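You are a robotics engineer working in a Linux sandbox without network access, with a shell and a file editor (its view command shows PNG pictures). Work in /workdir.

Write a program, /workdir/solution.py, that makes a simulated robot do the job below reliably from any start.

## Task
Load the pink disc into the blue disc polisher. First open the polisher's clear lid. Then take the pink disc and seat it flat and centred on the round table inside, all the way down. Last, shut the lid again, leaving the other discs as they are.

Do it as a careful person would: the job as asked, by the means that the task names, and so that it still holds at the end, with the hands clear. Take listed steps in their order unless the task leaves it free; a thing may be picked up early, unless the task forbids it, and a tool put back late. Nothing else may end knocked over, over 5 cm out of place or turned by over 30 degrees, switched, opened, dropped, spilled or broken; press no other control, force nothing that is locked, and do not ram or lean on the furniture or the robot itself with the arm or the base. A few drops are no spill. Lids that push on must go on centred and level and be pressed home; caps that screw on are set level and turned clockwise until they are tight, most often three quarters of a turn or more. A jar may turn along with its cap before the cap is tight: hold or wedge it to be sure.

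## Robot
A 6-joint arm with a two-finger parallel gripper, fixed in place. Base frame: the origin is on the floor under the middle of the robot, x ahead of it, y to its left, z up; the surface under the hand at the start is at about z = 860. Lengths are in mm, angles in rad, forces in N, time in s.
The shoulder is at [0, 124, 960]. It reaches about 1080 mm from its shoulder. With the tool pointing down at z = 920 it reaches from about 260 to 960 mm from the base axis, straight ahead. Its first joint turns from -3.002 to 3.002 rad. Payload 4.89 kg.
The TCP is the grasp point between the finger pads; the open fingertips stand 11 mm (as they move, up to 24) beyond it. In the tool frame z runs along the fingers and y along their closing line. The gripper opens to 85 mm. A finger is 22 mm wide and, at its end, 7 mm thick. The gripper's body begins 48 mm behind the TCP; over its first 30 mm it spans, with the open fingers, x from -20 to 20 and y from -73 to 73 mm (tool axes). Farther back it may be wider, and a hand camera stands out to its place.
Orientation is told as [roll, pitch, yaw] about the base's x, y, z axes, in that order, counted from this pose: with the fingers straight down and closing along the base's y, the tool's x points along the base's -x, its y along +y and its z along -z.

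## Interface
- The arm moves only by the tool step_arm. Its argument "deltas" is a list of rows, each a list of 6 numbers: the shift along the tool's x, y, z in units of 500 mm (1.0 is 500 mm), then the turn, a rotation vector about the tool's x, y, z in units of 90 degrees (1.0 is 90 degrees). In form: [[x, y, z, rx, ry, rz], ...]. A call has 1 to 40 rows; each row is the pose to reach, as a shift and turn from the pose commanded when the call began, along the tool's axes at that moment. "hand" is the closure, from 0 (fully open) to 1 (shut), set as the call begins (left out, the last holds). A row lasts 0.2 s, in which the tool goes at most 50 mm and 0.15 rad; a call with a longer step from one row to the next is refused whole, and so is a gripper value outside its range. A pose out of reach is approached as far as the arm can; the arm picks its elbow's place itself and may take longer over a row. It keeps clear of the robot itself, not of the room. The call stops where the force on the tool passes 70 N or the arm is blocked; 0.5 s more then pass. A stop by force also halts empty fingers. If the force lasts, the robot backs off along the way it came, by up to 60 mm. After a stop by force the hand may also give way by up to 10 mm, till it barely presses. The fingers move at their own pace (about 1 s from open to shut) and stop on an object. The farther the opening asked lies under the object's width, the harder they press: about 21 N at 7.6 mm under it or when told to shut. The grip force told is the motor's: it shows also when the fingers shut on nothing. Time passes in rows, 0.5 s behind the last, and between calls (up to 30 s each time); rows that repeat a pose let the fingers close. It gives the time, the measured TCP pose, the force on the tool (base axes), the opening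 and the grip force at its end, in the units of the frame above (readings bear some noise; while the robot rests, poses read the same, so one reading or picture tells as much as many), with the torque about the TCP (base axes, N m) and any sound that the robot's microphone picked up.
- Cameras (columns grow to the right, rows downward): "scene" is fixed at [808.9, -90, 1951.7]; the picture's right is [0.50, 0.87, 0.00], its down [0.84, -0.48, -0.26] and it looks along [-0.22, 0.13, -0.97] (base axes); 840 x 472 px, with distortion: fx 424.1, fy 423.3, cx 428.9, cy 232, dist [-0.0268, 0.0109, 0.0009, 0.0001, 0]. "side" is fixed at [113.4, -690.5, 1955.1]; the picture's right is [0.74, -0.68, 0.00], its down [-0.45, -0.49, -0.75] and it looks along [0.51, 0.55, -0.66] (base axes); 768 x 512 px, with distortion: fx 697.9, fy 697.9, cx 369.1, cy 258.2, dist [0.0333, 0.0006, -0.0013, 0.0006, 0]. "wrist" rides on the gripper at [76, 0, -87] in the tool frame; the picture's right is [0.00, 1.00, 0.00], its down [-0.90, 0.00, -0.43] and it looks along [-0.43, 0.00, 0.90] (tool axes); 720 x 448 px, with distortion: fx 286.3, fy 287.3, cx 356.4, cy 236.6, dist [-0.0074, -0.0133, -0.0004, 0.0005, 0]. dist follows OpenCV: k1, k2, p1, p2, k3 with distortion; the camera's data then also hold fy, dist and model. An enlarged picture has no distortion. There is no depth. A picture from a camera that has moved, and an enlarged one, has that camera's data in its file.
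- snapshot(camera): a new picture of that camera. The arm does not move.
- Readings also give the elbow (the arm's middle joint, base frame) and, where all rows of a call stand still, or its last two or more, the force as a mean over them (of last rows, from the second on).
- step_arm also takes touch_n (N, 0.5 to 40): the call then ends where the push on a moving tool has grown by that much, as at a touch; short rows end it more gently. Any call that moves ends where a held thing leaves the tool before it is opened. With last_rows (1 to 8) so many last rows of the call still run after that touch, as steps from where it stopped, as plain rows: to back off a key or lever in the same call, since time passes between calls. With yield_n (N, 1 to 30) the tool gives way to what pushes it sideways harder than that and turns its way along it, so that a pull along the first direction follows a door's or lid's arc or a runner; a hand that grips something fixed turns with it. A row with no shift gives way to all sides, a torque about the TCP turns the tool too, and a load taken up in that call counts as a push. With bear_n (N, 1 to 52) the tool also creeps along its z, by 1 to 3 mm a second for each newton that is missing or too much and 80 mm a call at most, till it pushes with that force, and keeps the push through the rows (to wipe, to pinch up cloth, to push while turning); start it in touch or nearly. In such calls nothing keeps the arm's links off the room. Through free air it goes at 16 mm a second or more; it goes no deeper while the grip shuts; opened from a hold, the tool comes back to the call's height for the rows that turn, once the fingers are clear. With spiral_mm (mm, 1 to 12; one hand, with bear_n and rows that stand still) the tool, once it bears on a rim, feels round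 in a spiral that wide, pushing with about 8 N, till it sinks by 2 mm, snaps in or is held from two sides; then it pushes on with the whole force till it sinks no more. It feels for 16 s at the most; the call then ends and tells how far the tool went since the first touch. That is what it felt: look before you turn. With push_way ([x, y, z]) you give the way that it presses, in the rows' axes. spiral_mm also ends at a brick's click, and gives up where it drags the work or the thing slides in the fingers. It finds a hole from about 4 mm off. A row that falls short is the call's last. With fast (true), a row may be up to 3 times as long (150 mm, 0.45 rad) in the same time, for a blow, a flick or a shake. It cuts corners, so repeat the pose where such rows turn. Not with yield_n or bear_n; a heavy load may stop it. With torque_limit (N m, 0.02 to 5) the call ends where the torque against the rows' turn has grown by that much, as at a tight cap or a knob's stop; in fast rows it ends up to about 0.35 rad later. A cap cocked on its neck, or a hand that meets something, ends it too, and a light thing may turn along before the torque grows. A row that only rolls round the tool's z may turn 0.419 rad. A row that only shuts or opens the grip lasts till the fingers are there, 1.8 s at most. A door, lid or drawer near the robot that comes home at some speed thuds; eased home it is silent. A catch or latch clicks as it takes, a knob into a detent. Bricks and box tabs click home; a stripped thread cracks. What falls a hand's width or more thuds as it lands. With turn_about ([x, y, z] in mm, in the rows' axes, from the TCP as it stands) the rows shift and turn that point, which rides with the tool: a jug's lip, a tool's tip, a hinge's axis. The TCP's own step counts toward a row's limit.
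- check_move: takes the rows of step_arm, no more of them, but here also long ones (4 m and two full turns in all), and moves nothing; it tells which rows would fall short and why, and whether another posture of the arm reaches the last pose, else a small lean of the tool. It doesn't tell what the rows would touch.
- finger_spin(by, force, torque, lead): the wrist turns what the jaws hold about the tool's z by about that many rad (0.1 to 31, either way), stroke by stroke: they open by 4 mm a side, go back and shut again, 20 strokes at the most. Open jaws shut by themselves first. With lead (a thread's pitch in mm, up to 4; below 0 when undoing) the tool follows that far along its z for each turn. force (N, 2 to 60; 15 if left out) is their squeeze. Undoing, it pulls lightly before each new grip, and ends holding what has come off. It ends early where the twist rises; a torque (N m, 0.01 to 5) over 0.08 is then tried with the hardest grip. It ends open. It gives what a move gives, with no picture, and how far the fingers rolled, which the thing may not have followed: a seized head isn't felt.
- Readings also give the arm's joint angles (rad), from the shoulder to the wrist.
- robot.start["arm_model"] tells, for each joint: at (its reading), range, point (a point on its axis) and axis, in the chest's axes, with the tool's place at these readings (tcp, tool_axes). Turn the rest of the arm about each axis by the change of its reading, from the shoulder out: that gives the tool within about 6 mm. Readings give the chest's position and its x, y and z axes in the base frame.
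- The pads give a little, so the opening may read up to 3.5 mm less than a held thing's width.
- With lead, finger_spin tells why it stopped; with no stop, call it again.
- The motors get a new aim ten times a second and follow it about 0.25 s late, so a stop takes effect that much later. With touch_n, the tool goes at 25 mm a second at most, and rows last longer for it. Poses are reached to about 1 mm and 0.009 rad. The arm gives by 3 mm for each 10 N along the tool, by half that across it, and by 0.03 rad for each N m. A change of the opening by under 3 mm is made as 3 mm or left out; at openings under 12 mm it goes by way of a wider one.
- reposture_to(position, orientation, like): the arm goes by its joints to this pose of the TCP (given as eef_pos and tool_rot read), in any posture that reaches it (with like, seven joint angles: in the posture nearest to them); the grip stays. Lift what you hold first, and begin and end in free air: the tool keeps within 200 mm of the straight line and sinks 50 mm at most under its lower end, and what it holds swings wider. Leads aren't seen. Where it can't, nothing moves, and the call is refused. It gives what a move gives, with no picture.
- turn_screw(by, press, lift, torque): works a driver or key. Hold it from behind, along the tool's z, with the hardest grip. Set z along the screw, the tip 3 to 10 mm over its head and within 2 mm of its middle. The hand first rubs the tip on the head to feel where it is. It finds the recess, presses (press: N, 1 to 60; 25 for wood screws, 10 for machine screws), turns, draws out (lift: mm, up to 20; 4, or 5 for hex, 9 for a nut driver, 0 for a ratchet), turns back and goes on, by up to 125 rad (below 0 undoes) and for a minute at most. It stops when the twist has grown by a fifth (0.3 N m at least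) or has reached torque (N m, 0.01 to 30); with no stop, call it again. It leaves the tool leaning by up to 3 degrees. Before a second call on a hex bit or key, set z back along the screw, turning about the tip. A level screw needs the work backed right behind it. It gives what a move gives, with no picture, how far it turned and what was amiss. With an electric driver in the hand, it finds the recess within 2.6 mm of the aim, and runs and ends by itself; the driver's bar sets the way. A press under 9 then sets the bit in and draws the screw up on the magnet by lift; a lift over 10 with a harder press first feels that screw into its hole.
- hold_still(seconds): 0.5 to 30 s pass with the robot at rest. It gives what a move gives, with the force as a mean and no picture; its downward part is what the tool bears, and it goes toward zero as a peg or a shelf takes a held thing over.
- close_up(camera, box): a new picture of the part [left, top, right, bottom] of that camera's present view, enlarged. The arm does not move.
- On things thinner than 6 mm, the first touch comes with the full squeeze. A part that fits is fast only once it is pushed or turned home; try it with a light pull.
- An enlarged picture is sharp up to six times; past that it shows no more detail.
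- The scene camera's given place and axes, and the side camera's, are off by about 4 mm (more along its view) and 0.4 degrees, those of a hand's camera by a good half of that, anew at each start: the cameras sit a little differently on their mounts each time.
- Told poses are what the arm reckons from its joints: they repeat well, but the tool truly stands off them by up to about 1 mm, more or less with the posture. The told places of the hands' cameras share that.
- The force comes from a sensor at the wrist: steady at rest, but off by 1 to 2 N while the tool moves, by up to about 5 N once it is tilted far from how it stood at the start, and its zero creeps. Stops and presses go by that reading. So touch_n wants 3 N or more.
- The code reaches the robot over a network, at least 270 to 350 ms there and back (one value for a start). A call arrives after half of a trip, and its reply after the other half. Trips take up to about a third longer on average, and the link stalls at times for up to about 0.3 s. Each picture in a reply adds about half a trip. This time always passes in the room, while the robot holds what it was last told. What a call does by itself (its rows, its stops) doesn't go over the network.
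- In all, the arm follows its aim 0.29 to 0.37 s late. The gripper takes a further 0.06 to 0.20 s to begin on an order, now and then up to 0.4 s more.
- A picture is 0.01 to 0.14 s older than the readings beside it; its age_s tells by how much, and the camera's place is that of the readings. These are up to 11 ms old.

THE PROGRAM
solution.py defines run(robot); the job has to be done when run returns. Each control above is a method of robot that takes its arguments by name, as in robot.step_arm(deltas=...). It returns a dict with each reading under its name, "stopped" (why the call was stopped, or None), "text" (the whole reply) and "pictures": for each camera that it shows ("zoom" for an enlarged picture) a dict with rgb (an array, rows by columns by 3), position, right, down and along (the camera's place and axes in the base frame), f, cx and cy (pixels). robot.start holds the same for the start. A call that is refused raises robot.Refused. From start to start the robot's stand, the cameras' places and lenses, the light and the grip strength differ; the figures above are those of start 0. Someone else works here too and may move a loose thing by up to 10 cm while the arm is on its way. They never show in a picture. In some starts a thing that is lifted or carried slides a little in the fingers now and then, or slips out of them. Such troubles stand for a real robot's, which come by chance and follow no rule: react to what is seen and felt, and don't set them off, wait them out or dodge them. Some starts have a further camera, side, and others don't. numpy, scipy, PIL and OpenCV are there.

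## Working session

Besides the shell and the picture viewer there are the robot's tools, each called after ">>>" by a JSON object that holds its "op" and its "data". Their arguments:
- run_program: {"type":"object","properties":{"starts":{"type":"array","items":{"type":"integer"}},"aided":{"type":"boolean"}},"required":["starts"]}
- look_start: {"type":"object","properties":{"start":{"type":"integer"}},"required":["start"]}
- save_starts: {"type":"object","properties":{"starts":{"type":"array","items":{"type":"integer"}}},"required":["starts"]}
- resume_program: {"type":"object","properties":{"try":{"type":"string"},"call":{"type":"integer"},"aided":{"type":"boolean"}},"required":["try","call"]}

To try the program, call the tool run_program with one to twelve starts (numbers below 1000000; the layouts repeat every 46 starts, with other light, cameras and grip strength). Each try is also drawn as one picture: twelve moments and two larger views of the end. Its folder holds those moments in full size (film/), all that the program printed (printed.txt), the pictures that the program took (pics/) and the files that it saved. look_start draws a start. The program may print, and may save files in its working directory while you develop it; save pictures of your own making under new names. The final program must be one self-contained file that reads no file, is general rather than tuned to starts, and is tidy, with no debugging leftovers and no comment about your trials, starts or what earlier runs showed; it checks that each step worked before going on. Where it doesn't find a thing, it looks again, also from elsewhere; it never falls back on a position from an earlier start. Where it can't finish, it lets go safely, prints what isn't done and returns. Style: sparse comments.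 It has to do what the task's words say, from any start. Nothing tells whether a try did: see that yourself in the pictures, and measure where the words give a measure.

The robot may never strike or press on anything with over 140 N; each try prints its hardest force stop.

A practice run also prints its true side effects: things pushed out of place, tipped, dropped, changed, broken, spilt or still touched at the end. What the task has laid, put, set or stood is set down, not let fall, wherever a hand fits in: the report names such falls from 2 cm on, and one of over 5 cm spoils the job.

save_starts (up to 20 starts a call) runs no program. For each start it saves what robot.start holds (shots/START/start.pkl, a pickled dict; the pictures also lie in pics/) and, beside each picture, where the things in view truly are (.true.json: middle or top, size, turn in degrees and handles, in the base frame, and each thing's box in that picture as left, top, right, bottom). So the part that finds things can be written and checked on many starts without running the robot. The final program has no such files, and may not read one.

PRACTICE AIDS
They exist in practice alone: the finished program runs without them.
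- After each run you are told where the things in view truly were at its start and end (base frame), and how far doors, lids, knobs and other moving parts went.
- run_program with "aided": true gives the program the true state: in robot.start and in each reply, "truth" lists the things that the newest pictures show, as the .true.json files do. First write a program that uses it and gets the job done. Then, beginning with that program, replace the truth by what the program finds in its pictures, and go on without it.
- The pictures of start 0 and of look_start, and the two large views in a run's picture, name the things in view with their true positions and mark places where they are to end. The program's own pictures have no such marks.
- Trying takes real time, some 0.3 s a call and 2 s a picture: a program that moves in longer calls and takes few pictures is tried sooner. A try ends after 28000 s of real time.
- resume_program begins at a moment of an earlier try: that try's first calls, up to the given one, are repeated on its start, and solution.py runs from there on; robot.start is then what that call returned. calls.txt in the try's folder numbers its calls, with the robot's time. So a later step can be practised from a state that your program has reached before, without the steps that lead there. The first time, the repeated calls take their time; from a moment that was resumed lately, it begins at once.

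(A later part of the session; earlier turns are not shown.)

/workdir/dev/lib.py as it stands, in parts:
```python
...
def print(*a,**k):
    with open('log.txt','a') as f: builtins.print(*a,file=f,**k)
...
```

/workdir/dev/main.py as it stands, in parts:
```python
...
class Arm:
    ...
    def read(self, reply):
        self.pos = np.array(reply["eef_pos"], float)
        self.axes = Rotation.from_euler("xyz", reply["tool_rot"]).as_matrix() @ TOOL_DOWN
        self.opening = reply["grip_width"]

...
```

>>> {"op": "run_program", "data": {"starts": [41,42,43,44,45,30,33,36], "aided": true}}

```text
start 41: the program ran to its end; ended at 155 s after 73 calls; force stops 0; side effects: none; picture: runs/027_start41/film.png
truly, at the start (base frame, mm): disc polisher lid middle [747.0, 153.0, 940.0], turned to -0.0 degrees (shut 0.0, open 100.0); disc middle [832.0, -157.0, 926.0], turned -45.0 degrees; disc polisher well top [750.0, 156.0, 917.0], turned -45.0 degrees; disc copier copy key middle [450.0, 308.0, 1037.0], slid to -0.0 (shut 0.0, open 3.0); disc copier verify key middle [506.0, 252.0, 1037.0], slid to -0.0 (shut 0.0, open 3.0); disc copier upper tray middle [516.0, 318.0, 968.0], slid to 0.0 (shut 0.0, open 150.0); disc copier middle [566.0, 368.0, 980.0], turned -45.0 degrees; slide scanner scan key middle [271.0, 486.0, 974.0], slid to -0.0 (shut 0.0, open 3.0); disc copier lower tray middle [516.0, 318.0, 898.0], slid to 0.0 (shut 0.0, open 150.0); slide scanner film switch middle [274.0, 418.0, 894.0], turned to -0.0 degrees (shut 0.0, open 40.0); slide scanner middle [311.0, 495.0, 915.0], turned -45.0 degrees; disc polisher repair key middle [638.0, 115.0, 939.0], slid to -0.0 (shut 0.0, open 3.0); photo slide middle [175.0, 430.0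, 891.0], turned -45.0 degrees; photo slide middle [153.0, 407.0, 891.0], turned -45.0 degrees; photo slide middle [130.0, 385.0, 891.0], turned -45.0 degrees
truly, at the end (base frame, mm): disc polisher lid middle [747.0, 153.0, 940.0], turned to -0.0 degrees (shut 0.0, open 100.0); disc middle [748.0, 155.0, 918.0], turned -179.0 degrees; disc polisher well top [749.0, 156.0, 917.0], turned -45.0 degrees; disc polisher repair key middle [638.0, 115.0, 939.0], slid to -0.0 (shut 0.0, open 3.0); disc polisher clean key middle [709.0, 44.0, 939.0], slid to -0.0 (shut 0.0, open 3.0); disc copier verify key middle [506.0, 252.0, 1037.0], slid to -0.0 (shut 0.0, open 3.0); disc polisher middle [735.0, 142.0, 897.0], turned -45.0 degrees; disc polisher table middle [749.0, 156.0, 914.0], turned to -0.2 degrees (shut 0.0, open 360.0); disc copier copy key middle [450.0, 308.0, 1037.0], slid to -0.0 (shut 0.0, open 3.0); disc copier upper tray middle [516.0, 318.0, 968.0], slid to 0.0 (shut 0.0, open 150.0); disc middle [801.0, -189.0, 926.0], turned -45.0 degrees; disc middle [769.0, -221.0, 926.0], turned -45.0 degrees; disc copier middle [566.0, 368.0, 980.0], turned -45.0 degrees; disc copier lower tray middle [516.0, 318.0, 898.0], slid to 0.0 (shut 0.0, open 150.0); disc middle [864.0, -126.0, 926.0], turned -45.0 degrees; disc middle [896.0, -94.0, 926.0], turned -45.0 degrees
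truly, parts that move: disc polisher lid turns from 0 (shut) to 100 (open) degrees: -0 at the start, -0 to 97.2 on the way, -0 at the end; disc copier copy key slides from 0 (shut) to 3 (open) mm: -0 at the start, -0 to -0 on the way, -0 at the end; disc copier verify key slides from 0 (shut) to 3 (open) mm: -0 at the start, -0 to -0 on the way, -0 at the end; disc copier upper tray slides from 0 (shut) to 150 (open) mm: 0 at the start, 0 to 0 on the way, 0 at the end; slide scanner scan key slides from 0 (shut) to 3 (open) mm: -0 at the start, -0 to -0 on the way, -0 at the end; disc copier lower tray slides from 0 (shut) to 150 (open) mm: 0 at the start, 0 to 0 on the way, 0 at the end; slide scanner film switch turns from 0 (shut) to 40 (open) degrees: -0 at the start, -0 to -0 on the way, -0 at the end; disc polisher repair key slides from 0 (shut) to 3 (open) mm: -0 at the start, -0 to -0 on the way, -0 at the end

start 42: the program ran to its end; ended at 221 s after 108 calls; force stops 0; side effects: none; picture: runs/027_start42/film.png
truly, at the start (base frame, mm): disc polisher lid middle [747.0, 153.0, 940.0], turned to -0.0 degrees (shut 0.0, open 100.0); disc middle [832.0, -157.0, 926.0], turned -45.0 degrees; disc polisher well top [750.0, 156.0, 917.0], turned -45.0 degrees; disc polisher repair key middle [638.0, 115.0, 939.0], slid to -0.0 (shut 0.0, open 3.0); disc polisher clean key middle [709.0, 44.0, 939.0], slid to -0.0 (shut 0.0, open 3.0); disc copier verify key middle [506.0, 252.0, 1037.0], slid to -0.0 (shut 0.0, open 3.0); disc middle [769.0, -221.0, 926.0], turned -45.0 degrees
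truly, at the end (base frame, mm): disc polisher lid middle [747.0, 153.0, 940.0], turned to -0.0 degrees (shut 0.0, open 100.0); disc middle [751.0, 155.0, 918.0], turned -180.0 degrees; disc polisher well top [749.0, 156.0, 917.0], turned -45.0 degrees; disc polisher repair key middle [638.0, 115.0, 939.0], slid to -0.0 (shut 0.0, open 3.0); disc polisher clean key middle [709.0, 44.0, 939.0], slid to -0.0 (shut 0.0, open 3.0); disc copier verify key middle [506.0, 252.0, 1037.0], slid to -0.0 (shut 0.0, open 3.0); disc polisher middle [735.0, 142.0, 897.0], turned -45.0 degrees; disc polisher table middle [749.0, 156.0, 914.0], turned to 1.6 degrees (shut 0.0, open 360.0); disc copier copy key middle [450.0, 308.0, 1037.0], slid to -0.0 (shut 0.0, open 3.0); disc copier upper tray middle [516.0, 318.0, 968.0], slid to 0.0 (shut 0.0, open 150.0); disc middle [801.0, -189.0, 926.0], turned -45.0 degrees; disc middle [769.0, -221.0, 926.0], turned -45.0 degrees; disc copier middle [566.0, 368.0, 980.0], turned -45.0 degrees; disc middle [864.0, -126.0, 926.0], turned -45.0 degrees; disc copier lower tray middle [516.0, 318.0, 898.0], slid to 0.0 (shut 0.0, open 150.0); disc middle [896.0, -94.0, 926.0], turned -45.0 degrees
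truly, parts that move: disc polisher lid turns from 0 (shut) to 100 (open) degrees: -0 at the start, -0 to 97 on the way, -0 at the end; disc polisher repair key slides from 0 (shut) to 3 (open) mm: -0 at the start, -0 to -0 on the way, -0 at the end; disc polisher clean key slides from 0 (shut) to 3 (open) mm: -0 at the start, -0 to -0 on the way, -0 at the end; disc copier verify key slides from 0 (shut) to 3 (open) mm: -0 at the start, -0 to -0 on the way, -0 at the end; disc copier upper tray slides from 0 (shut) to 150 (open) mm: 0 at the start, 0 to 0 on the way, 0 at the end; disc copier copy key slides from 0 (shut) to 3 (open) mm: -0 at the start, -0 to -0 on the way, -0 at the end; disc copier lower tray slides from 0 (shut) to 150 (open) mm: 0 at the start, 0 to 0 on the way, 0 at the end; disc polisher table turns from 0 (shut) to 360 (open) degrees: -0 at the start, -0.5 to 1.8 on the way, 1.6 at the end

start 43: the program ran to its end; ended at 138 s after 65 calls; force stops 0; side effects: none; picture: runs/027_start43/film.png
truly, at the start (base frame, mm): disc polisher lid middle [747.0, 153.0, 940.0], turned to -0.0 degrees (shut 0.0, open 100.0); disc middle [832.0, -157.0, 926.0], turned -45.0 degrees; disc polisher well top [750.0, 156.0, 917.0], turned -45.0 degrees
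truly, at the end (base frame, mm): disc polisher lid middle [747.0, 153.0, 940.0], turned to -0.0 degrees (shut 0.0, open 100.0); disc middle [748.0, 156.0, 918.0], turned 180.0 degrees; disc polisher well top [749.0, 156.0, 917.0], turned -45.0 degrees; disc polisher repair key middle [638.0, 115.0, 939.0], slid to -0.0 (shut 0.0, open 3.0); disc polisher clean key middle [709.0, 44.0, 939.0], slid to -0.0 (shut 0.0, open 3.0); disc copier verify key middle [506.0, 252.0, 1037.0], slid to -0.0 (shut 0.0, open 3.0); disc polisher middle [735.0, 142.0, 897.0], turned -45.0 degrees; disc polisher table middle [749.0, 156.0, 914.0], turned to -0.4 degrees (shut 0.0, open 360.0); disc copier copy key middle [450.0, 308.0, 1037.0], slid to -0.0 (shut 0.0, open 3.0); disc copier upper tray middle [516.0, 318.0, 968.0], slid to 0.0 (shut 0.0, open 150.0); disc middle [801.0, -189.0, 926.0], turned -45.0 degrees; disc middle [769.0, -221.0, 926.0], turned -45.0 degrees; disc copier middle [566.0, 368.0, 980.0], turned -45.0 degrees; disc copier lower tray middle [516.0, 318.0, 898.0], slid to 0.0 (shut 0.0, open 150.0); disc middle [864.0, -126.0, 926.0], turned -45.0 degrees; disc middle [896.0, -94.0, 926.0], turned -45.0 degrees
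truly, parts that move: disc polisher lid turns from 0 (shut) to 100 (open) degrees: -0 at the start, -0 to 97.3 on the way, -0 at the end; disc polisher repair key slides from 0 (shut) to 3 (open) mm: -0 at the start, -0 to -0 on the way, -0 at the end; disc polisher clean key slides from 0 (shut) to 3 (open) mm: -0 at the start, -0 to -0 on the way, -0 at the end; disc copier verify key slides from 0 (shut) to 3 (open) mm: -0 at the start, -0 to -0 on the way, -0 at the end; disc copier upper tray slides from 0 (shut) to 150 (open) mm: 0 at the start, 0 to 0 on the way, 0 at the end; disc copier copy key slides from 0 (shut) to 3 (open) mm: -0 at the start, -0 to -0 on the way, -0 at the end; disc copier lower tray slides from 0 (shut) to 150 (open) mm: 0 at the start, 0 to 0 on the way, 0 at the end; disc polisher table turns from 0 (shut) to 360 (open) degrees: -0 at the start, -0.5 to -0 on the way, -0.4 at the end

start 44: the program ran to its end; ended at 166 s after 77 calls; force stops 0; side effects: none; picture: runs/027_start44/film.png
truly, at the start (base frame, mm): disc polisher lid middle [747.0, 153.0, 940.0], turned to -0.0 degrees (shut 0.0, open 100.0); disc middle [832.0, -157.0, 926.0], turned -45.0 degrees; disc polisher well top [750.0, 156.0, 917.0], turned -45.0 degrees; disc copier copy key middle [450.0, 308.0, 1037.0], slid to -0.0 (shut 0.0, open 3.0); disc copier verify key middle [506.0, 252.0, 1037.0], slid to -0.0 (shut 0.0, open 3.0); disc copier upper tray middle [516.0, 318.0, 968.0], slid to 0.0 (shut 0.0, open 150.0); disc copier middle [566.0, 368.0, 980.0], turned -45.0 degrees; slide scanner scan key middle [271.0, 486.0, 974.0], slid to -0.0 (shut 0.0, open 3.0); disc copier lower tray middle [516.0, 318.0, 898.0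], slid to 0.0 (shut 0.0, open 150.0)
truly, at the end (base frame, mm): disc polisher lid middle [747.0, 153.0, 940.0], turned to -0.0 degrees (shut 0.0, open 100.0); disc middle [749.0, 155.0, 918.0], turned 180.0 degrees; disc polisher well top [750.0, 156.0, 917.0], turned -45.0 degrees; disc polisher repair key middle [638.0, 115.0, 939.0], slid to -0.0 (shut 0.0, open 3.0); disc polisher clean key middle [709.0, 44.0, 939.0], slid to -0.0 (shut 0.0, open 3.0); disc copier verify key middle [506.0, 252.0, 1037.0], slid to -0.0 (shut 0.0, open 3.0); disc polisher middle [735.0, 142.0, 897.0], turned -45.0 degrees; disc polisher table middle [750.0, 156.0, 914.0], turned to -0.4 degrees (shut 0.0, open 360.0); disc copier copy key middle [450.0, 308.0, 1037.0], slid to -0.0 (shut 0.0, open 3.0); disc copier upper tray middle [516.0, 318.0, 968.0], slid to 0.0 (shut 0.0, open 150.0); disc middle [800.0, -190.0, 926.0], turned -45.0 degrees; disc middle [768.0, -222.0, 926.0], turned -45.0 degrees; disc copier middle [566.0, 368.0, 980.0], turned -45.0 degrees; disc copier lower tray middle [516.0, 318.0, 898.0], slid to 0.0 (shut 0.0, open 150.0); disc middle [864.0, -126.0, 926.0], turned -45.0 degrees; disc middle [896.0, -94.0, 926.0], turned -45.0 degrees
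truly, parts that move: disc polisher lid turns from 0 (shut) to 100 (open) degrees: -0 at the start, -0 to 97 on the way, -0 at the end; disc copier copy key slides from 0 (shut) to 3 (open) mm: -0 at the start, -0 to -0 on the way, -0 at the end; disc copier verify key slides from 0 (shut) to 3 (open) mm: -0 at the start, -0 to -0 on the way, -0 at the end; disc copier upper tray slides from 0 (shut) to 150 (open) mm: 0 at the start, 0 to 0 on the way, 0 at the end; slide scanner scan key slides from 0 (shut) to 3 (open) mm: -0 at the start, -0 to -0 on the way, -0 at the end; disc copier lower tray slides from 0 (shut) to 150 (open) mm: 0 at the start, 0 to 0 on the way, 0 at the end; disc polisher repair key slides from 0 (shut) to 3 (open) mm: -0 at the start, -0 to -0 on the way, -0 at the end; disc polisher clean key slides from 0 (shut) to 3 (open) mm: -0 at the start, -0 to -0 on the way, -0 at the end

start 45: the program ran to its end; ended at 142 s after 69 calls; force stops 0; side effects: none; picture: runs/027_start45/film.png
truly, at the start (base frame, mm): disc polisher lid middle [747.0, 153.0, 940.0], turned to -0.0 degrees (shut 0.0, open 100.0); disc middle [832.0, -157.0, 926.0], turned -45.0 degrees; disc polisher well top [750.0, 156.0, 917.0], turned -45.0 degrees; disc copier copy key middle [450.0, 308.0, 1037.0], slid to -0.0 (shut 0.0, open 3.0); disc copier verify key middle [506.0, 252.0, 1037.0], slid to -0.0 (shut 0.0, open 3.0); disc copier upper tray middle [516.0, 318.0, 968.0], slid to 0.0 (shut 0.0, open 150.0); slide scanner scan key middle [271.0, 486.0, 974.0], slid to -0.0 (shut 0.0, open 3.0); disc copier middle [566.0, 368.0, 980.0], turned -45.0 degrees; slide scanner film switch middle [274.0, 418.0, 894.0], turned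 to -0.0 degrees (shut 0.0, open 40.0); disc copier lower tray middle [516.0, 318.0, 898.0], slid to 0.0 (shut 0.0, open 150.0); slide scanner middle [311.0, 495.0, 915.0], turned -45.0 degrees; photo slide middle [153.0, 407.0, 891.0], turned -45.0 degrees; photo slide middle [130.0, 385.0, 891.0], turned -45.0 degrees; photo slide middle [175.0, 430.0, 891.0], turned -45.0 degrees; photo slide middle [107.0, 362.0, 891.0], turned -45.0 degrees; disc polisher repair key middle [638.0, 115.0, 939.0], slid to -0.0 (shut 0.0, open 3.0)
truly, at the end (base frame, mm): disc polisher lid middle [747.0, 153.0, 940.0], turned to -0.0 degrees (shut 0.0, open 100.0); disc middle [750.0, 155.0, 918.0], turned 180.0 degrees; disc polisher well top [750.0, 156.0, 917.0], turned -45.0 degrees; disc polisher repair key middle [638.0, 115.0, 939.0], slid to -0.0 (shut 0.0, open 3.0); disc polisher clean key middle [709.0, 44.0, 939.0], slid to -0.0 (shut 0.0, open 3.0); disc copier verify key middle [506.0, 252.0, 1037.0], slid to -0.0 (shut 0.0, open 3.0); disc polisher middle [735.0, 142.0, 897.0], turned -45.0 degrees; disc polisher table middle [750.0, 156.0, 914.0], turned to 1.5 degrees (shut 0.0, open 360.0); disc copier copy key middle [450.0, 308.0, 1037.0], slid to -0.0 (shut 0.0, open 3.0); disc copier upper tray middle [516.0, 318.0, 968.0], slid to 0.0 (shut 0.0, open 150.0); disc middle [801.0, -189.0, 926.0], turned -45.0 degrees; disc middle [769.0, -221.0, 926.0], turned -45.0 degrees; disc copier middle [566.0, 368.0, 980.0], turned -45.0 degrees; disc copier lower tray middle [516.0, 318.0, 898.0], slid to 0.0 (shut 0.0, open 150.0); disc middle [864.0, -126.0, 926.0], turned -45.0 degrees; disc middle [896.0, -94.0, 926.0], turned -45.0 degrees
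truly, parts that move: disc polisher lid turns from 0 (shut) to 100 (open) degrees: -0 at the start, -0 to 97.6 on the way, -0 at the end; disc copier copy key slides from 0 (shut) to 3 (open) mm: -0 at the start, -0 to -0 on the way, -0 at the end; disc copier verify key slides from 0 (shut) to 3 (open) mm: -0 at the start, -0 to -0 on the way, -0 at the end; disc copier upper tray slides from 0 (shut) to 150 (open) mm: 0 at the start, 0 to 0 on the way, 0 at the end; slide scanner scan key slides from 0 (shut) to 3 (open) mm: -0 at the start, -0 to -0 on the way, -0 at the end; slide scanner film switch turns from 0 (shut) to 40 (open) degrees: -0 at the start, -0 to -0 on the way, -0 at the end; disc copier lower tray slides from 0 (shut) to 150 (open) mm: 0 at the start, 0 to 0 on the way, 0 at the end; disc polisher repair key slides from 0 (shut) to 3 (open) mm: -0 at the start, -0 to -0 on the way, -0 at the end

start 30: the program ran to its end; ended at 137 s after 65 calls; force stops 0; side effects: none; picture: runs/027_start30/film.png
truly, at the start (base frame, mm): disc polisher lid middle [782.0, 118.0, 940.0], turned to -0.0 degrees (shut 0.0, open 100.0); disc middle [868.0, -193.0, 926.0], turned -45.0 degrees; disc polisher well top [785.0, 120.0, 917.0], turned -45.0 degrees; disc copier copy key middle [485.0, 273.0, 1037.0], slid to -0.0 (shut 0.0, open 3.0); disc copier verify key middle [542.0, 216.0, 1037.0], slid to -0.0 (shut 0.0, open 3.0); disc copier upper tray middle [552.0, 283.0, 968.0], slid to 0.0 (shut 0.0, open 150.0); slide scanner scan key middle [306.0, 450.0, 974.0], slid to -0.0 (shut 0.0, open 3.0); disc copier middle [601.0, 332.0, 980.0], turned -45.0 degrees; slide scanner film switch middle [309.0, 383.0, 894.0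], turned to -0.0 degrees (shut 0.0, open 40.0); slide scanner middle [346.0, 460.0, 915.0], turned -45.0 degrees; disc copier lower tray middle [552.0, 283.0, 898.0], slid to 0.0 (shut 0.0, open 150.0); photo slide middle [211.0, 395.0, 891.0], turned -45.0 degrees; photo slide middle [188.0, 372.0, 891.0], turned -45.0 degrees; photo slide middle [165.0, 349.0, 891.0], turned -45.0 degrees; reel recorder take-up reel middle [186.0, 643.0, 1130.0], turned to 0.0 degrees (shut 0.0, open 360.0); photo slide middle [143.0, 327.0, 891.0], turned -45.0 degrees
truly, at the end (base frame, mm): disc polisher lid middle [782.0, 118.0, 940.0], turned to -0.0 degrees (shut 0.0, open 100.0); disc middle [784.0, 119.0, 918.0], turned 180.0 degrees; disc polisher well top [785.0, 120.0, 917.0], turned -45.0 degrees; disc polisher repair key middle [673.0, 79.0, 939.0], slid to -0.0 (shut 0.0, open 3.0); disc polisher clean key middle [744.0, 9.0, 939.0], slid to -0.0 (shut 0.0, open 3.0); disc copier verify key middle [542.0, 216.0, 1037.0], slid to -0.0 (shut 0.0, open 3.0); disc polisher middle [771.0, 106.0, 897.0], turned -45.0 degrees; disc polisher table middle [785.0, 120.0, 914.0], turned to -0.3 degrees (shut 0.0, open 360.0); disc copier copy key middle [485.0, 273.0, 1037.0], slid to -0.0 (shut 0.0, open 3.0); disc copier upper tray middle [552.0, 283.0, 968.0], slid to 0.0 (shut 0.0, open 150.0); disc middle [836.0, -225.0, 926.0], turned -45.0 degrees; disc middle [804.0, -256.0, 926.0], turned -45.0 degrees; disc copier middle [601.0, 332.0, 980.0], turned -45.0 degrees; disc copier lower tray middle [552.0, 283.0, 898.0], slid to 0.0 (shut 0.0, open 150.0); disc middle [900.0, -161.0, 926.0], turned -45.0 degrees; disc middle [931.0, -129.0, 926.0], turned -45.0 degrees
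truly, parts that move: disc polisher lid turns from 0 (shut) to 100 (open) degrees: -0 at the start, -0 to 96.9 on the way, -0 at the end; disc copier copy key slides from 0 (shut) to 3 (open) mm: -0 at the start, -0 to -0 on the way, -0 at the end; disc copier verify key slides from 0 (shut) to 3 (open) mm: -0 at the start, -0 to -0 on the way, -0 at the end; disc copier upper tray slides from 0 (shut) to 150 (open) mm: 0 at the start, 0 to 0 on the way, 0 at the end; slide scanner scan key slides from 0 (shut) to 3 (open) mm: -0 at the start, -0 to -0 on the way, -0 at the end; slide scanner film switch turns from 0 (shut) to 40 (open) degrees: -0 at the start, -0 to -0 on the way, -0 at the end; disc copier lower tray slides from 0 (shut) to 150 (open) mm: 0 at the start, 0 to 0 on the way, 0 at the end; reel recorder take-up reel turns from 0 (shut) to 360 (open) degrees: 0 at the start, 0 to 0 on the way, 0 at the end

start 33: the program ran to its end; ended at 151 s after 73 calls; force stops 0; side effects: none; picture: runs/027_start33/film.png
truly, at the start (base frame, mm): disc polisher lid middle [782.0, 118.0, 940.0], turned to -0.0 degrees (shut 0.0, open 100.0); disc middle [868.0, -193.0, 926.0], turned -45.0 degrees; disc polisher well top [785.0, 120.0, 917.0], turned -45.0 degrees; disc middle [804.0, -256.0, 926.0], turned -45.0 degrees
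truly, at the end (base frame, mm): disc polisher lid middle [782.0, 118.0, 940.0], turned to -0.0 degrees (shut 0.0, open 100.0); disc middle [784.0, 119.0, 918.0], turned -180.0 degrees; disc polisher well top [785.0, 120.0, 917.0], turned -45.0 degrees; disc polisher repair key middle [673.0, 79.0, 939.0], slid to -0.0 (shut 0.0, open 3.0); disc polisher clean key middle [744.0, 9.0, 939.0], slid to -0.0 (shut 0.0, open 3.0); disc copier verify key middle [542.0, 216.0, 1037.0], slid to -0.0 (shut 0.0, open 3.0); disc polisher middle [771.0, 106.0, 897.0], turned -45.0 degrees; disc polisher table middle [785.0, 120.0, 914.0], turned to -0.9 degrees (shut 0.0, open 360.0); disc copier copy key middle [485.0, 273.0, 1037.0], slid to -0.0 (shut 0.0, open 3.0); disc copier upper tray middle [552.0, 283.0, 968.0], slid to 0.0 (shut 0.0, open 150.0); disc middle [836.0, -225.0, 926.0], turned -45.0 degrees; disc middle [804.0, -256.0, 926.0], turned -45.0 degrees; disc copier middle [601.0, 332.0, 980.0], turned -45.0 degrees; disc copier lower tray middle [552.0, 283.0, 898.0], slid to 0.0 (shut 0.0, open 150.0); disc middle [900.0, -161.0, 926.0], turned -45.0 degrees; disc middle [931.0, -129.0, 926.0], turned -45.0 degrees
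truly, parts that move: disc polisher lid turns from 0 (shut) to 100 (open) degrees: -0 at the start, -0 to 97.1 on the way, -0 at the end; disc polisher repair key slides from 0 (shut) to 3 (open) mm: -0 at the start, -0 to -0 on the way, -0 at the end; disc copier verify key slides from 0 (shut) to 3 (open) mm: -0 at the start, -0 to -0 on the way, -0 at the end; disc polisher clean key slides from 0 (shut) to 3 (open) mm: -0 at the start, -0 to -0 on the way, -0 at the end; disc copier upper tray slides from 0 (shut) to 150 (open) mm: 0 at the start, 0 to 0 on the way, 0 at the end; disc copier copy key slides from 0 (shut) to 3 (open) mm: -0 at the start, -0 to -0 on the way, -0 at the end; disc copier lower tray slides from 0 (shut) to 150 (open) mm: 0 at the start, 0 to 0 on the way, 0 at the end; disc polisher table turns from 0 (shut) to 360 (open) degrees: -0 at the start, -0.9 to -0 on the way, -0.9 at the end

start 36: the program ran to its end; ended at 190 s after 94 calls; force stops 0; side effects: none; picture: runs/027_start36/film.png
truly, at the start (base frame, mm): disc polisher lid middle [782.0, 118.0, 940.0], turned to -0.0 degrees (shut 0.0, open 100.0); disc middle [868.0, -193.0, 926.0], turned -45.0 degrees; disc polisher well top [785.0, 120.0, 917.0], turned -45.0 degrees; disc copier verify key middle [542.0, 216.0, 1037.0], slid to -0.0 (shut 0.0, open 3.0); disc polisher repair key middle [673.0, 79.0, 939.0], slid to -0.0 (shut 0.0, open 3.0); disc polisher clean key middle [744.0, 8.0, 939.0], slid to -0.0 (shut 0.0, open 3.0); disc copier copy key middle [485.0, 273.0, 1037.0], slid to -0.0 (shut 0.0, open 3.0)
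truly, at the end (base frame, mm): disc polisher lid middle [782.0, 118.0, 940.0], turned to -0.0 degrees (shut 0.0, open 100.0); disc middle [783.0, 119.0, 918.0], turned -179.0 degrees; disc polisher well top [785.0, 120.0, 917.0], turned -45.0 degrees; disc polisher repair key middle [673.0, 79.0, 939.0], slid to -0.0 (shut 0.0, open 3.0); disc polisher clean key middle [744.0, 8.0, 939.0], slid to -0.0 (shut 0.0, open 3.0); disc copier verify key middle [542.0, 216.0, 1037.0], slid to -0.0 (shut 0.0, open 3.0); disc polisher middle [771.0, 106.0, 897.0], turned -45.0 degrees; disc polisher table middle [785.0, 120.0, 914.0], turned to -0.2 degrees (shut 0.0, open 360.0); disc copier copy key middle [485.0, 273.0, 1037.0], slid to -0.0 (shut 0.0, open 3.0); disc copier upper tray middle [552.0, 283.0, 968.0], slid to 0.0 (shut 0.0, open 150.0); disc middle [836.0, -225.0, 926.0], turned -45.0 degrees; disc middle [804.0, -257.0, 926.0], turned -45.0 degrees; disc copier middle [601.0, 332.0, 980.0], turned -45.0 degrees; disc copier lower tray middle [552.0, 283.0, 898.0], slid to 0.0 (shut 0.0, open 150.0); disc middle [900.0, -161.0, 926.0], turned -45.0 degrees; disc middle [931.0, -129.0, 926.0], turned -45.0 degrees
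truly, parts that move: disc polisher lid turns from 0 (shut) to 100 (open) degrees: -0 at the start, -0 to 97.5 on the way, -0 at the end; disc copier verify key slides from 0 (shut) to 3 (open) mm: -0 at the start, -0 to -0 on the way, -0 at the end; disc polisher repair key slides from 0 (shut) to 3 (open) mm: -0 at the start, -0 to -0 on the way, -0 at the end; disc polisher clean key slides from 0 (shut) to 3 (open) mm: -0 at the start, -0 to -0 on the way, -0 at the end; disc copier copy key slides from 0 (shut) to 3 (open) mm: -0 at the start, -0 to -0 on the way, -0 at the end; disc copier upper tray slides from 0 (shut) to 150 (open) mm: 0 at the start, 0 to 0 on the way, 0 at the end; disc copier lower tray slides from 0 (shut) to 150 (open) mm: 0 at the start, 0 to 0 on the way, 0 at the end; disc polisher table turns from 0 (shut) to 360 (open) degrees: 0 at the start, -0.4 to 0 on the way, -0.2 at the end
```

```bash
cd /workdir/runs; for s in 41 42 43 44 45 30 33 36; do echo "== $s"; cat 027_start$s/printed.txt; grep -E "!!|disc_offset|grip_disc|draw_disc|grasp_lean" 027_start$s/log.txt | uniq -c; done
```

```text
== 41
      2    >> grasp_lean 0.0 
      1 34 grip_disc 66.0 [ 833.  -155.2 1044.4] f [-0.2  0.2  0. ] w 24.0 q6 -2.724  
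      1 35 grip_disc 70.1 [ 833.1 -155.1  969.3] f [ 0.2 -0.4  0.4] w 24.0 q6 -2.726  
      1 36 grip_disc 71.8 [ 833.1 -154.9  969. ] f [-0.2  0.   0.4] w 1.6 q6 -2.726  
      1    >> grip_disc True 
      1 37 draw_disc 73.7 [ 832.9 -155.  1019.3] f [-0.2  0.3 -0.1] w 1.6 q6 -2.726  
      1 38 draw_disc 75.9 [ 797.8 -119.3 1125.6] f [ 0.2 -0.4  0.4] w 1.6 q6 -2.695  
      1    >> draw_disc True 
      1 53 disc_offset truth [([747.0, 155.0, 918.0], 0, -180.0)] [96.5]
      1    >> disc_offset [-3.1 -1.5  0. ] 
      1 61 disc_offset truth [([748.0, 155.0, 918.0], 0, -179.0)] [96.6]
      1    >> disc_offset [-1.2 -1.5  0. ] 
== 42
      2    >> grasp_lean 0.0 
      1 45 grip_disc 83.6 [ 834.9 -153.8 1042.7] f [ 0.1  0.2 -0.2] w 24.4 q6 -2.723  
      1 46 grip_disc 88.0 [ 836.2 -154.7  967.4] f [0.2 0.2 0.7] w 24.4 q6 -2.724  
      1 47 grip_disc 89.8 [ 836.1 -154.6  967.6] f [0.  0.  0.5] w 1.6 q6 -2.726  
      1    >> grip_disc True 
      1 48 draw_disc 91.9 [ 834.7 -154.8 1018.1] f [ 0.6  0.1 -0.4] w 1.6 q6 -2.726  
      1 49 draw_disc 94.1 [ 800.  -119.5 1126.2] f [ 0.1  0.1 -0.2] w 1.6 q6 -2.698  
      1    >> draw_disc True 
      1 64 disc_offset truth [([751.0, 154.0, 918.0], 0, -180.0)] [96.0]
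      1    >> disc_offset [ 2.1 -2.5  0. ] 
      1 72 disc_offset truth [([751.0, 154.0, 918.0], 0, -180.0)] [96.0]
      1    >> disc_offset [ 2.1 -2.   0. ] 
      1 80 disc_offset truth [([751.0, 154.0, 918.0], 0, -180.0)] [96.0]
      1    >> disc_offset [ 1.9 -2.   0. ] 
      1 88 disc_offset truth [([751.0, 154.0, 918.0], 0, -180.0)] [96.1]
      1    >> disc_offset [ 1.9 -1.9  0. ] 
      1 96 disc_offset truth [([751.0, 155.0, 918.0], 0, -180.0)] [96.1]
      1    >> disc_offset [ 1.9 -1.5  0. ] 
== 43
      2    >> grasp_lean 0.0 
      1 34 grip_disc 65.7 [ 833.2 -153.7 1041.1] f [0.1 0.  0.4] w 24.0 q6 -2.719  
      1 35 grip_disc 69.8 [ 833.7 -154.   965.8] f [0.  0.  0.8] w 24.0 q6 -2.723  
      1 36 grip_disc 71.5 [ 833.6 -153.9  966. ] f [-0.2  0.1  0.6] w 1.7 q6 -2.723  
      1    >> grip_disc True 
      1 37 draw_disc 73.5 [ 833.7 -153.9 1016.1] f [ 0.2  0.  -0.1] w 1.7 q6 -2.721  
      1 38 draw_disc 75.6 [ 798.7 -117.7 1126. ] f [0.1 0.  0.2] w 1.7 q6 -2.691  
      1    >> draw_disc True 
      1 53 disc_offset truth [([748.0, 156.0, 918.0], 0, 180.0)] [96.5]
      1    >> disc_offset [-1.9 -0.3  0. ] 
== 44
      2    >> grasp_lean 0.0 
      1 38 grip_disc 75.3 [ 832.8 -155.5 1044. ] f [-0.3 -0.1 -0.5] w 24.1 q6 -2.726  
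      1 39 grip_disc 79.6 [ 833.4 -156.3  968.9] f [-0.1 -0.2  0.2] w 24.1 q6 -2.726  
      1 40 grip_disc 81.5 [ 833.5 -156.1  969. ] f [0.1 0.7 0.1] w 1.7 q6 -2.728  
      1    >> grip_disc True 
      1 41 draw_disc 83.6 [ 832.7 -156.4 1018.3] f [-0.1 -0.3 -1. ] w 1.7 q6 -2.735  
      1 42 draw_disc 85.9 [ 796.7 -120.7 1125.8] f [ 0.4  0.2 -0.6] w 1.7 q6 -2.7  
      1    >> draw_disc True 
      1 57 disc_offset truth [([749.0, 154.0, 918.0], 0, 180.0)] [96.6]
      1    >> disc_offset [-0.3 -2.5  0. ] 
      1 65 disc_offset truth [([749.0, 155.0, 918.0], 0, 180.0)] [96.6]
      1    >> disc_offset [-0.3 -1.3  0. ] 
== 45
      2    >> grasp_lean 0.0 
      1 38 grip_disc 70.0 [ 834.  -154.8 1042. ] f [-0.5  0.   0.3] w 23.9 q6 -2.73  
      1 39 grip_disc 74.0 [ 833.8 -155.2  967.5] f [-0.7 -0.7  0.5] w 23.9 q6 -2.73  
      1 40 grip_disc 76.1 [ 833.8 -155.1  967.6] f [-0.7 -0.2  0.4] w 1.5 q6 -2.721  
      1    >> grip_disc True 
      1 41 draw_disc 78.1 [ 833.7 -154.9 1016.7] f [ 0.1 -0.1  0. ] w 1.5 q6 -2.721  
      1 42 draw_disc 80.3 [ 799.3 -119.5 1125.9] f [ 0.  -0.4 -0.3] w 1.5 q6 -2.7  
      1    >> draw_disc True 
      1 57 disc_offset truth [([750.0, 155.0, 918.0], 0, 180.0)] [97.0]
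      1    >> disc_offset [ 0.2 -0.8  0. ] 
== 30
      2    >> grasp_lean 0.0 
      1 34 grip_disc 66.6 [ 868.5 -191.  1042.4] f [-0.3 -0.2 -0.1] w 24.0 q6 -2.749  
      1 35 grip_disc 70.5 [ 868.6 -191.3  967.8] f [ 0.  -0.2 -0.1] w 24.0 q6 -2.751  
      1 36 grip_disc 72.1 [ 868.6 -191.3  967.7] f [-0.1  0.   0. ] w 1.6 q6 -2.751  
      1    >> grip_disc True 
      1 37 draw_disc 74.0 [ 868.5 -191.2 1018. ] f [-0.2  0.2 -0.5] w 1.6 q6 -2.742  
      1 38 draw_disc 76.2 [ 832.7 -154.9 1125.7] f [-0.3  0.3 -0.2] w 1.6 q6 -2.716  
      1    >> draw_disc True 
      1 53 disc_offset truth [([784.0, 119.0, 918.0], 0, 180.0)] [96.6]
      1    >> disc_offset [-1.1 -1.6  0. ] 
== 33
      2    >> grasp_lean 0.0 
      1 34 grip_disc 65.6 [ 868.5 -191.3 1043. ] f [0.2 0.3 0.3] w 24.4 q6 -2.749  
      1 35 grip_disc 69.7 [ 868.7 -191.1  967.1] f [0.2 0.  0.3] w 24.4 q6 -2.749  
      1 36 grip_disc 71.5 [ 868.6 -191.1  966.9] f [0.1 0.  0.3] w 1.6 q6 -2.749  
      1    >> grip_disc True 
      1 37 draw_disc 73.4 [ 869.2 -191.3 1017.4] f [ 0.3  0.5 -0.7] w 1.6 q6 -2.747  
      1 38 draw_disc 75.7 [ 833.9 -155.4 1126.3] f [ 0.1  0.  -0.3] w 1.6 q6 -2.723  
      1    >> draw_disc True 
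      1 53 disc_offset truth [([784.0, 119.0, 918.0], 0, -179.0)] [96.6]
      1    >> disc_offset [-0.6 -2.5  0. ] 
      1 61 disc_offset truth [([784.0, 119.0, 918.0], 0, -180.0)] [96.7]
      1    >> disc_offset [-0.6 -1.6  0. ] 
== 36
      2    >> grasp_lean 0.0 
      1 47 grip_disc 86.6 [ 868.7 -189.8 1043.1] f [-0.5 -0.2  0.1] w 24.5 q6 -2.751  
      1 48 grip_disc 90.7 [ 869.  -189.7  968. ] f [-0.3 -0.4  0.8] w 24.5 q6 -2.754  
      1 49 grip_disc 92.4 [ 869.  -189.7  968. ] f [-0.3 -0.1  0.7] w 1.4 q6 -2.754  
      1    >> grip_disc True 
      1 50 draw_disc 94.4 [ 869.1 -189.6 1017.3] f [ 0.   0.  -0.1] w 1.4 q6 -2.751  
      1 51 draw_disc 96.5 [ 833.8 -154.4 1125.4] f [ 0.  -0.5 -0.3] w 1.4 q6 -2.719  
      1    >> draw_disc True 
      1 66 disc_offset truth [([783.0, 119.0, 918.0], 0, -179.0)] [96.8]
      1    >> disc_offset [-2.5 -1.9  0. ] 
      1 74 disc_offset truth [([783.0, 119.0, 918.0], 0, -179.0)] [96.8]
      1    >> disc_offset [-1.6 -1.9  0. ] 
      1 82 disc_offset truth [([783.0, 119.0, 918.0], 0, -179.0)] [96.8]
      1    >> disc_offset [-1.6 -1.5  0. ] 
```

```bash
cd /workdir/runs; cut -c1-220 027_start42/log.txt | sed -n 20,150p
```

```text
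19 view_polisher truth [([832.0, -157.0, 926.0], 93, -45.0)] [-0.0]
   >> measure_polisher (array([735.8, 140.8, 925. ]), array([0.7, 0.7, 0. ])) 
   >> view_polisher True (array([749.1, 154.9, 917. ]), np.float64(45.0))
20 take_bar 33.2 [ 663.1  107.8 1008.5] f [0.5 0.  0. ] w 21.6 q6 0.897  
21 take_bar 34.4 [ 666.7  108.  1005.2] f [ 0.7  0.3 -0.2] w 21.6 q6 0.899  
22 take_bar 37.4 [694.4 109.  976.3] f [0.6 0.6 0.1] w 21.6 q6 0.902  
23 take_bar 39.8 [694.5 109.4 976.7] f [1.4 0.8 2.8] w 7.9 q6 0.908  
   >> take_bar None 
24 turn_lid 44.9 [ 763.1  178.2 1085.9] f [ 1.4 -0.3 -4.4] w 7.9 q6 0.941  
25 turn_lid 48.5 [ 831.7  247.7 1088.6] f [-0.6 -2.2 -3.5] w 7.9 q6 1.005  
26 leave_bar 50.0 [ 831.8  248.6 1088.5] f [0.5 0.6 0.6] w 21.1 q6 0.997  
27 leave_bar 52.1 [ 816.3  262.7 1128.4] f [ 0.7 -0.4 -0.1] w 21.1 q6 1.021  
28 turn_lid 54.0 [ 725.3  170.8 1128. ] f [1.  0.4 0.5] w 21.1 q6 0.915  
   >> turn_lid None 96.38134356940608
29 measure_table 56.6 [ 781.4  122.4 1041.9] f [-0.1  0.3  0.3] w 21.1 q6 0.768  
30 measure_table truth [([832.0, -157.0, 926.0], 93, -45.0)] [95.9]
31 measure_table 58.8 [ 706.4  112.2 1107.2] f [ 0.4  0.5 -0.1] w 21.1 q6 0.749  
32 measure_table 64.0 [ 706.7  112.4 1107.4] f [ 0.6  0.  -0.2] w 21.1 q6 -1.573  
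33 measure_table 67.1 [ 716.8  187.7 1041.9] f [ 0.1  0.  -0.2] w 21.1 q6 -2.272  
34 measure_table truth [([832.0, -157.0, 926.0], 93, -45.0)] [95.9]
35 measure_table 69.3 [ 706.6  112.6 1106.6] f [0.4 0.7 0.2] w 21.1 q6 -2.388  
   >> measure_table None (array([750.5, 156.1, 917. ]), array([0.1, 0.1, 1.5]))
37 search_disc 74.0 [ 693.9 -212.1 1160. ] f [ 0.1  0.4 -0.4] w 24.4 q6 -1.375  
38 search_disc truth [([832.0, -157.0, 926.0], 93, -45.0)] [95.9]
   >> fit_standing (array([ 835.5, -156.7,  925.5]), array([-0.7, -0.7, -0.1]), np.float64(0.8333333333333334)) 
   >> grasp_lean 0.0 
40 locate_disc 79.0 [ 743.3 -219.9 1075.4] f [0.2 0.6 0.3] w 24.4 q6 -2.848  
41 locate_disc truth [([832.0, -157.0, 926.0], 93, -45.0)] [95.9]
   >> fit_standing (array([ 833.8, -156.4,  926.1]), array([-0.7, -0.7, -0. ]), np.float64(0.9)) 
   >> grasp_lean 0.0 
43 locate_disc 81.5 [ 795.4 -166.9 1043.9] f [-0.2  0.3 -0.5] w 24.4 q6 -2.751  
44 locate_disc truth [([832.0, -157.0, 926.0], 93, -45.0)] [95.9]
   >> fit_standing (array([ 833.5, -156.4,  925.5]), array([-0.7, -0.7, -0. ]), np.float64(0.9333333333333333)) 
45 grip_disc 83.6 [ 834.9 -153.8 1042.7] f [ 0.1  0.2 -0.2] w 24.4 q6 -2.723  
46 grip_disc 88.0 [ 836.2 -154.7  967.4] f [0.2 0.2 0.7] w 24.4 q6 -2.724  
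47 grip_disc 89.8 [ 836.1 -154.6  967.6] f [0.  0.  0.5] w 1.6 q6 -2.726  
   >> grip_disc True 
48 draw_disc 91.9 [ 834.7 -154.8 1018.1] f [ 0.6  0.1 -0.4] w 1.6 q6 -2.726  
49 draw_disc 94.1 [ 800.  -119.5 1126.2] f [ 0.1  0.1 -0.2] w 1.6 q6 -2.698  
   >> draw_disc True 
50 look_inside 99.2 [ 751.   156.2 1133.4] f [ 0.  -0.1 -0.4] w 1.6 q6 0.035  
51 look_inside truth [([752.0, 155.0, 1092.0], 90, 180.0)] [95.9]
   >> fit_lying [750.2 155.8 917. ] 
52 lay_disc 101.2 [ 750.8  166.5 1065. ] f [0.1 0.5 0.1] w 1.6 q6 0.047  
53 lay_disc 107.3 [ 751.1  166.4 1018.4] f [0.2 0.4 1.4] w 1.6 q6 0.047 stopped in row 26: the force on the tool changed by as much as was ask 
54 lay_disc 108.9 [ 750.8  166.4 1018.5] f [0.  0.5 1.1] w 1.6 q6 0.047 stopped in row 4: the force on the tool changed by as much as was aske 
55 lay_disc 112.4 [750.2 139.6 989.6] f [ 0.5 -0.2 -0.4] w 1.6 q6 -0.332  
56 lay_disc 114.3 [750.2 139.7 989.6] f [ 0.5 -0.2 -0.1] w 7.9 q6 -0.332  
57 lay_disc 116.6 [ 750.7  119.7 1009.2] f [ 1.   0.4 -1.4] w 7.9 q6 -0.368  
58 lay_disc 118.3 [ 750.7  119.7 1009.2] f [ 0.6  0.4 -1.3] w 31.9 q6 -0.37  
59 lay_disc 123.1 [750.4 103.3 948.1] f [ 0.3 -0.4 -0.4] w 31.9 q6 -0.166  
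60 lay_disc 124.8 [751.1  98.5 947.5] f [ 0.1  0.4 -0.3] w 31.9 q6 -0.171  
61 lay_disc 126.7 [ 749.2  156.7 1041.9] f [0.1 0.  0. ] w 31.9 q6 0.035  
   >> lay_disc None 
62 look_inside 128.3 [ 750.4  156.5 1133.1] f [0.3 0.3 0. ] w 31.9 q6 0.035  
63 look_inside truth [([751.0, 154.0, 918.0], 0, -180.0)] [96.0]
   >> fit_lying [752.7 153.3 919. ] 
64 disc_offset truth [([751.0, 154.0, 918.0], 0, -180.0)] [96.0]
   >> disc_offset [ 2.1 -2.5  0. ] 
65 nudge_disc 131.8 [750.7  91.6 966.6] f [0.2 0.4 1. ] w 0.0 q6 0.065  
66 nudge_disc 134.7 [750.3  91.6 940.2] f [ 0.1 -0.1  1. ] w 0.0 q6 0.063  
67 nudge_disc 137.8 [749.9  97.  940.9] f [ 0.3 -1.5  2.6] w 0.0 q6 0.072  
68 nudge_disc 139.6 [750.3  91.5 943.7] f [-0.1  0.   0.1] w 0.0 q6 0.058  
69 nudge_disc 141.5 [ 751.   127.7 1031.8] f [0.2 0.  0.2] w 0.0 q6 0.112  
70 look_inside 143.3 [ 750.8  155.9 1134.2] f [ 0.3  0.2 -0.2] w 31.9 q6 0.031  
71 look_inside truth [([751.0, 154.0, 918.0], 0, -180.0)] [96.0]
   >> fit_lying [752.7 153.8 919. ] 
72 disc_offset truth [([751.0, 154.0, 918.0], 0, -180.0)] [96.0]
   >> disc_offset [ 2.1 -2.   0. ] 
73 nudge_disc 148.9 [814.7 156.5 966.8] f [0.2 0.5 0.3] w 0.0 q6 -1.538  
74 nudge_disc 151.7 [814.6 156.4 939.4] f [0.5 0.2 0.1] w 0.0 q6 -1.538  
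75 nudge_disc 154.6 [809.5 156.  940.4] f [1.4 0.4 1.3] w 0.0 q6 -1.538  
76 nudge_disc 156.5 [814.5 156.5 943.8] f [ 0.4  0.4 -0.2] w 0.0 q6 -1.538  
77 nudge_disc 158.3 [ 778.9  156.1 1032.1] f [ 0.7  0.2 -0.6] w 0.0 q6 -1.538  
78 look_inside 162.2 [ 751.   156.  1133.7] f [ 0.1  0.  -0.5] w 31.9 q6 0.028  
79 look_inside truth [([751.0, 154.0, 918.0], 0, -180.0)] [96.0]
   >> fit_lying [752.7 154.1 919. ] 
80 disc_offset truth [([751.0, 154.0, 918.0], 0, -180.0)] [96.0]
   >> disc_offset [ 1.9 -2.   0. ] 
81 nudge_disc 165.7 [750.5  91.8 966.5] f [0.2 0.3 0.6] w 0.0 q6 0.061  
82 nudge_disc 168.6 [750.4  91.9 940. ] f [0.4 0.2 1.1] w 0.0 q6 0.061  
83 nudge_disc 171.4 [750.1  97.  940.6] f [ 0.1 -1.2  1.8] w 0.0 q6 0.068  
84 nudge_disc 173.3 [750.4  91.8 943.6] f [0.3 0.6 0.4] w 0.0 q6 0.061  
85 nudge_disc 175.0 [ 750.5  127.8 1031.9] f [0.  0.4 0.7] w 0.0 q6 0.113  
86 look_inside 176.9 [ 751.6  155.5 1134. ] f [0.  0.3 0. ] w 31.9 q6 0.031  
87 look_inside truth [([751.0, 154.0, 918.0], 0, -180.0)] [96.1]
   >> fit_lying [752.7 154.2 919. ] 
88 disc_offset truth [([751.0, 154.0, 918.0], 0, -180.0)] [96.1]
   >> disc_offset [ 1.9 -1.9  0. ] 
89 nudge_disc 180.4 [749.7  92.  966.7] f [0.5 0.  1. ] w 0.0 q6 0.066  
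90 nudge_disc 183.2 [750.   92.2 940. ] f [0.2 0.3 0.8] w 0.0 q6 0.068  
91 nudge_disc 186.1 [750.4  96.7 940.4] f [ 0.4 -1.8  3.2] w 0.0 q6 0.077  
92 nudge_disc 188.0 [750.6  92.7 943.6] f [ 0.6 -0.3  0.5] w 0.0 q6 0.058  
93 nudge_disc 189.6 [ 750.9  127.4 1032.1] f [-0.1  0.1  0.2] w 0.0 q6 0.117  
94 look_inside 191.5 [ 750.3  156.3 1134.2] f [-0.1  0.3 -0.2] w 31.9 q6 0.035  
95 look_inside truth [([751.0, 155.0, 918.0], 0, -180.0)] [96.1]
   >> fit_lying [752.7 154.5 919. ] 
96 disc_offset truth [([751.0, 155.0, 918.0], 0, -180.0)] [96.1]
   >> disc_offset [ 1.9 -1.5  0. ] 
97 look_inside 193.8 [ 750.3  156.2 1134.1] f [ 0.2  0.3 -0.5] w 31.9 q6 0.035  
98 look_inside truth [([751.0, 155.0, 918.0], 0, -180.0)] [96.1]
   >> fit_lying [752.7 154.4 919. ] 
99 take_bar 197.8 [ 818.9  264.1 1127.8] f [ 0.8 -0.2  0.1] w 20.8 q6 1.025  
100 take_bar 199.1 [ 820.5  262.  1123.8] f [0.3 0.5 1. ] w 20.8 q6 1.019  
101 take_bar 202.0 [ 833.2  248.7 1087.8] f [0.6 0.4 0.7] w 20.8 q6 0.997  
102 take_bar 203.6 [ 833.2  248.7 1087.8] f [0.6 0.7 1. ] w 7.9 q6 1.005  
   >> take_bar None 
103 turn_lid 208.8 [ 734.4  149.  1062.5] f [1.8 0.3 1.2] w 7.9 q6 0.911  
104 turn_lid 212.4 [697.1 111.8 982.7] f [ 3.  -1.   0.6] w 7.9 q6 0.909  
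105 turn_lid 215.1 [695.7 110.6 974.6] f [ 0.9 -0.2  3.2] w 7.9 q6 0.911  
106 leave_bar 216.6 [695.7 110.5 972.8] f [1.2 0.2 0.5] w 21.1 q6 0.911  
107 leave_bar 218.6 [ 664.3  109.1 1007.9] f [ 1.1  0.  -0.4] w 21.1 q6 0.906  
108 turn_lid 220.8 [ 572.7   17.7 1119.7] f [ 1.1  0.7 -0.4] w 21.1 q6 0.682  
   >> turn_lid None 0
```

```bash
cd /workdir; grep -n "landing, pitch" dev/main*.py; python3 - <<'E'
import glob,re,numpy as np
W=np.array([(749.5,84.9),(784.9,190.9),(784.9,120.2),(714.2,120.2),(749.5,155.6)])
out=[]
for f in sorted(glob.glob('runs/0[12]*/log.txt')):
    t=open(f).read()
    i=t.find('>> lay_disc')
    if i<0: continue
    m=re.search(r"truth \[\(\[([\d.]+), ([\d.-]+), ([\d.]+)\]",t[i:])
    if not m: continue
    p=np.array([float(m[1]),float(m[2])])
    d=p-W; d=d[np.linalg.norm(d,axis=1).argmin()]
    print(f[5:-8],d.round(1),m[3])
E
```

```text
dev/main.py:689:        landing, pitch = 55.5, 45.0
dev/main_v1.py:574:        landing, pitch = 54.0, 45.0
dev/main_v2.py:664:        landing, pitch = 55.5, 45.0
014_start1 [2.1 1.1] 918.0
015_start10 [-1.5 -0.9] 918.0
015_start11 [-0.9 -1.9] 918.0
015_start12 [ 0.1 -1.2] 918.0
015_start13 [-0.2 -2.2] 918.0
015_start14 [ 0.5 -1.6] 918.0
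015_start16 [ 1.1 -0.9] 918.0
015_start17 [ 0.1 -0.2] 918.0
015_start18 [0.8 0.8] 918.0
015_start9 [ 1.5 -1.6] 918.0
016_start15 [-0.5  1.1] 918.0
016_start19 [-0.5 -0.6] 918.0
016_start20 [-1.5 -0.9] 918.0
016_start21 [-1.9 -0.9] 918.0
016_start22 [ 0.1 -0.2] 918.0
016_start23 [-2.2 -0.2] 918.0
016_start24 [-0.5 -0.6] 918.0
016_start25 [ 0.5 -0.9] 918.0
016_start26 [1.1 0.1] 918.0
016_start27 [-0.9 -0.2] 918.0
016_start28 [-2.2 -1.2] 918.0
016_start29 [-0.5 -0.6] 918.0
019_start30 [-0.9 -1.2] 918.0
019_start35 [-2.5 -1.6] 918.0
022_start33 [6.1 4.8] 918.0
022_start35 [-2.5 -3.6] 918.0
022_start36 [-3.9 -1.2] 918.0
022_start37 [ 0.8 -3.2] 918.0
022_start38 [-5.5 -3.6] 918.0
022_start39 [-5.2  0.8] 918.0
026_start33 [7.1 1.8] 918.0
026_start35 [ 0.5 -2.6] 918.0
026_start38 [ 0.5 -2.6] 918.0
026_start39 [-5.2 -0.2] 918.0
026_start40 [-2.5 -0.6] 918.0
027_start30 [-0.9 -1.2] 918.0
027_start33 [-0.9 -1.2] 918.0
027_start36 [-1.9 -1.2] 918.0
027_start41 [-2.5 -0.6] 918.0
027_start42 [ 1.5 -1.6] 918.0
027_start43 [-1.5  0.4] 918.0
027_start44 [-0.5 -1.6] 918.0
027_start45 [ 0.5 -0.6] 918.0
```

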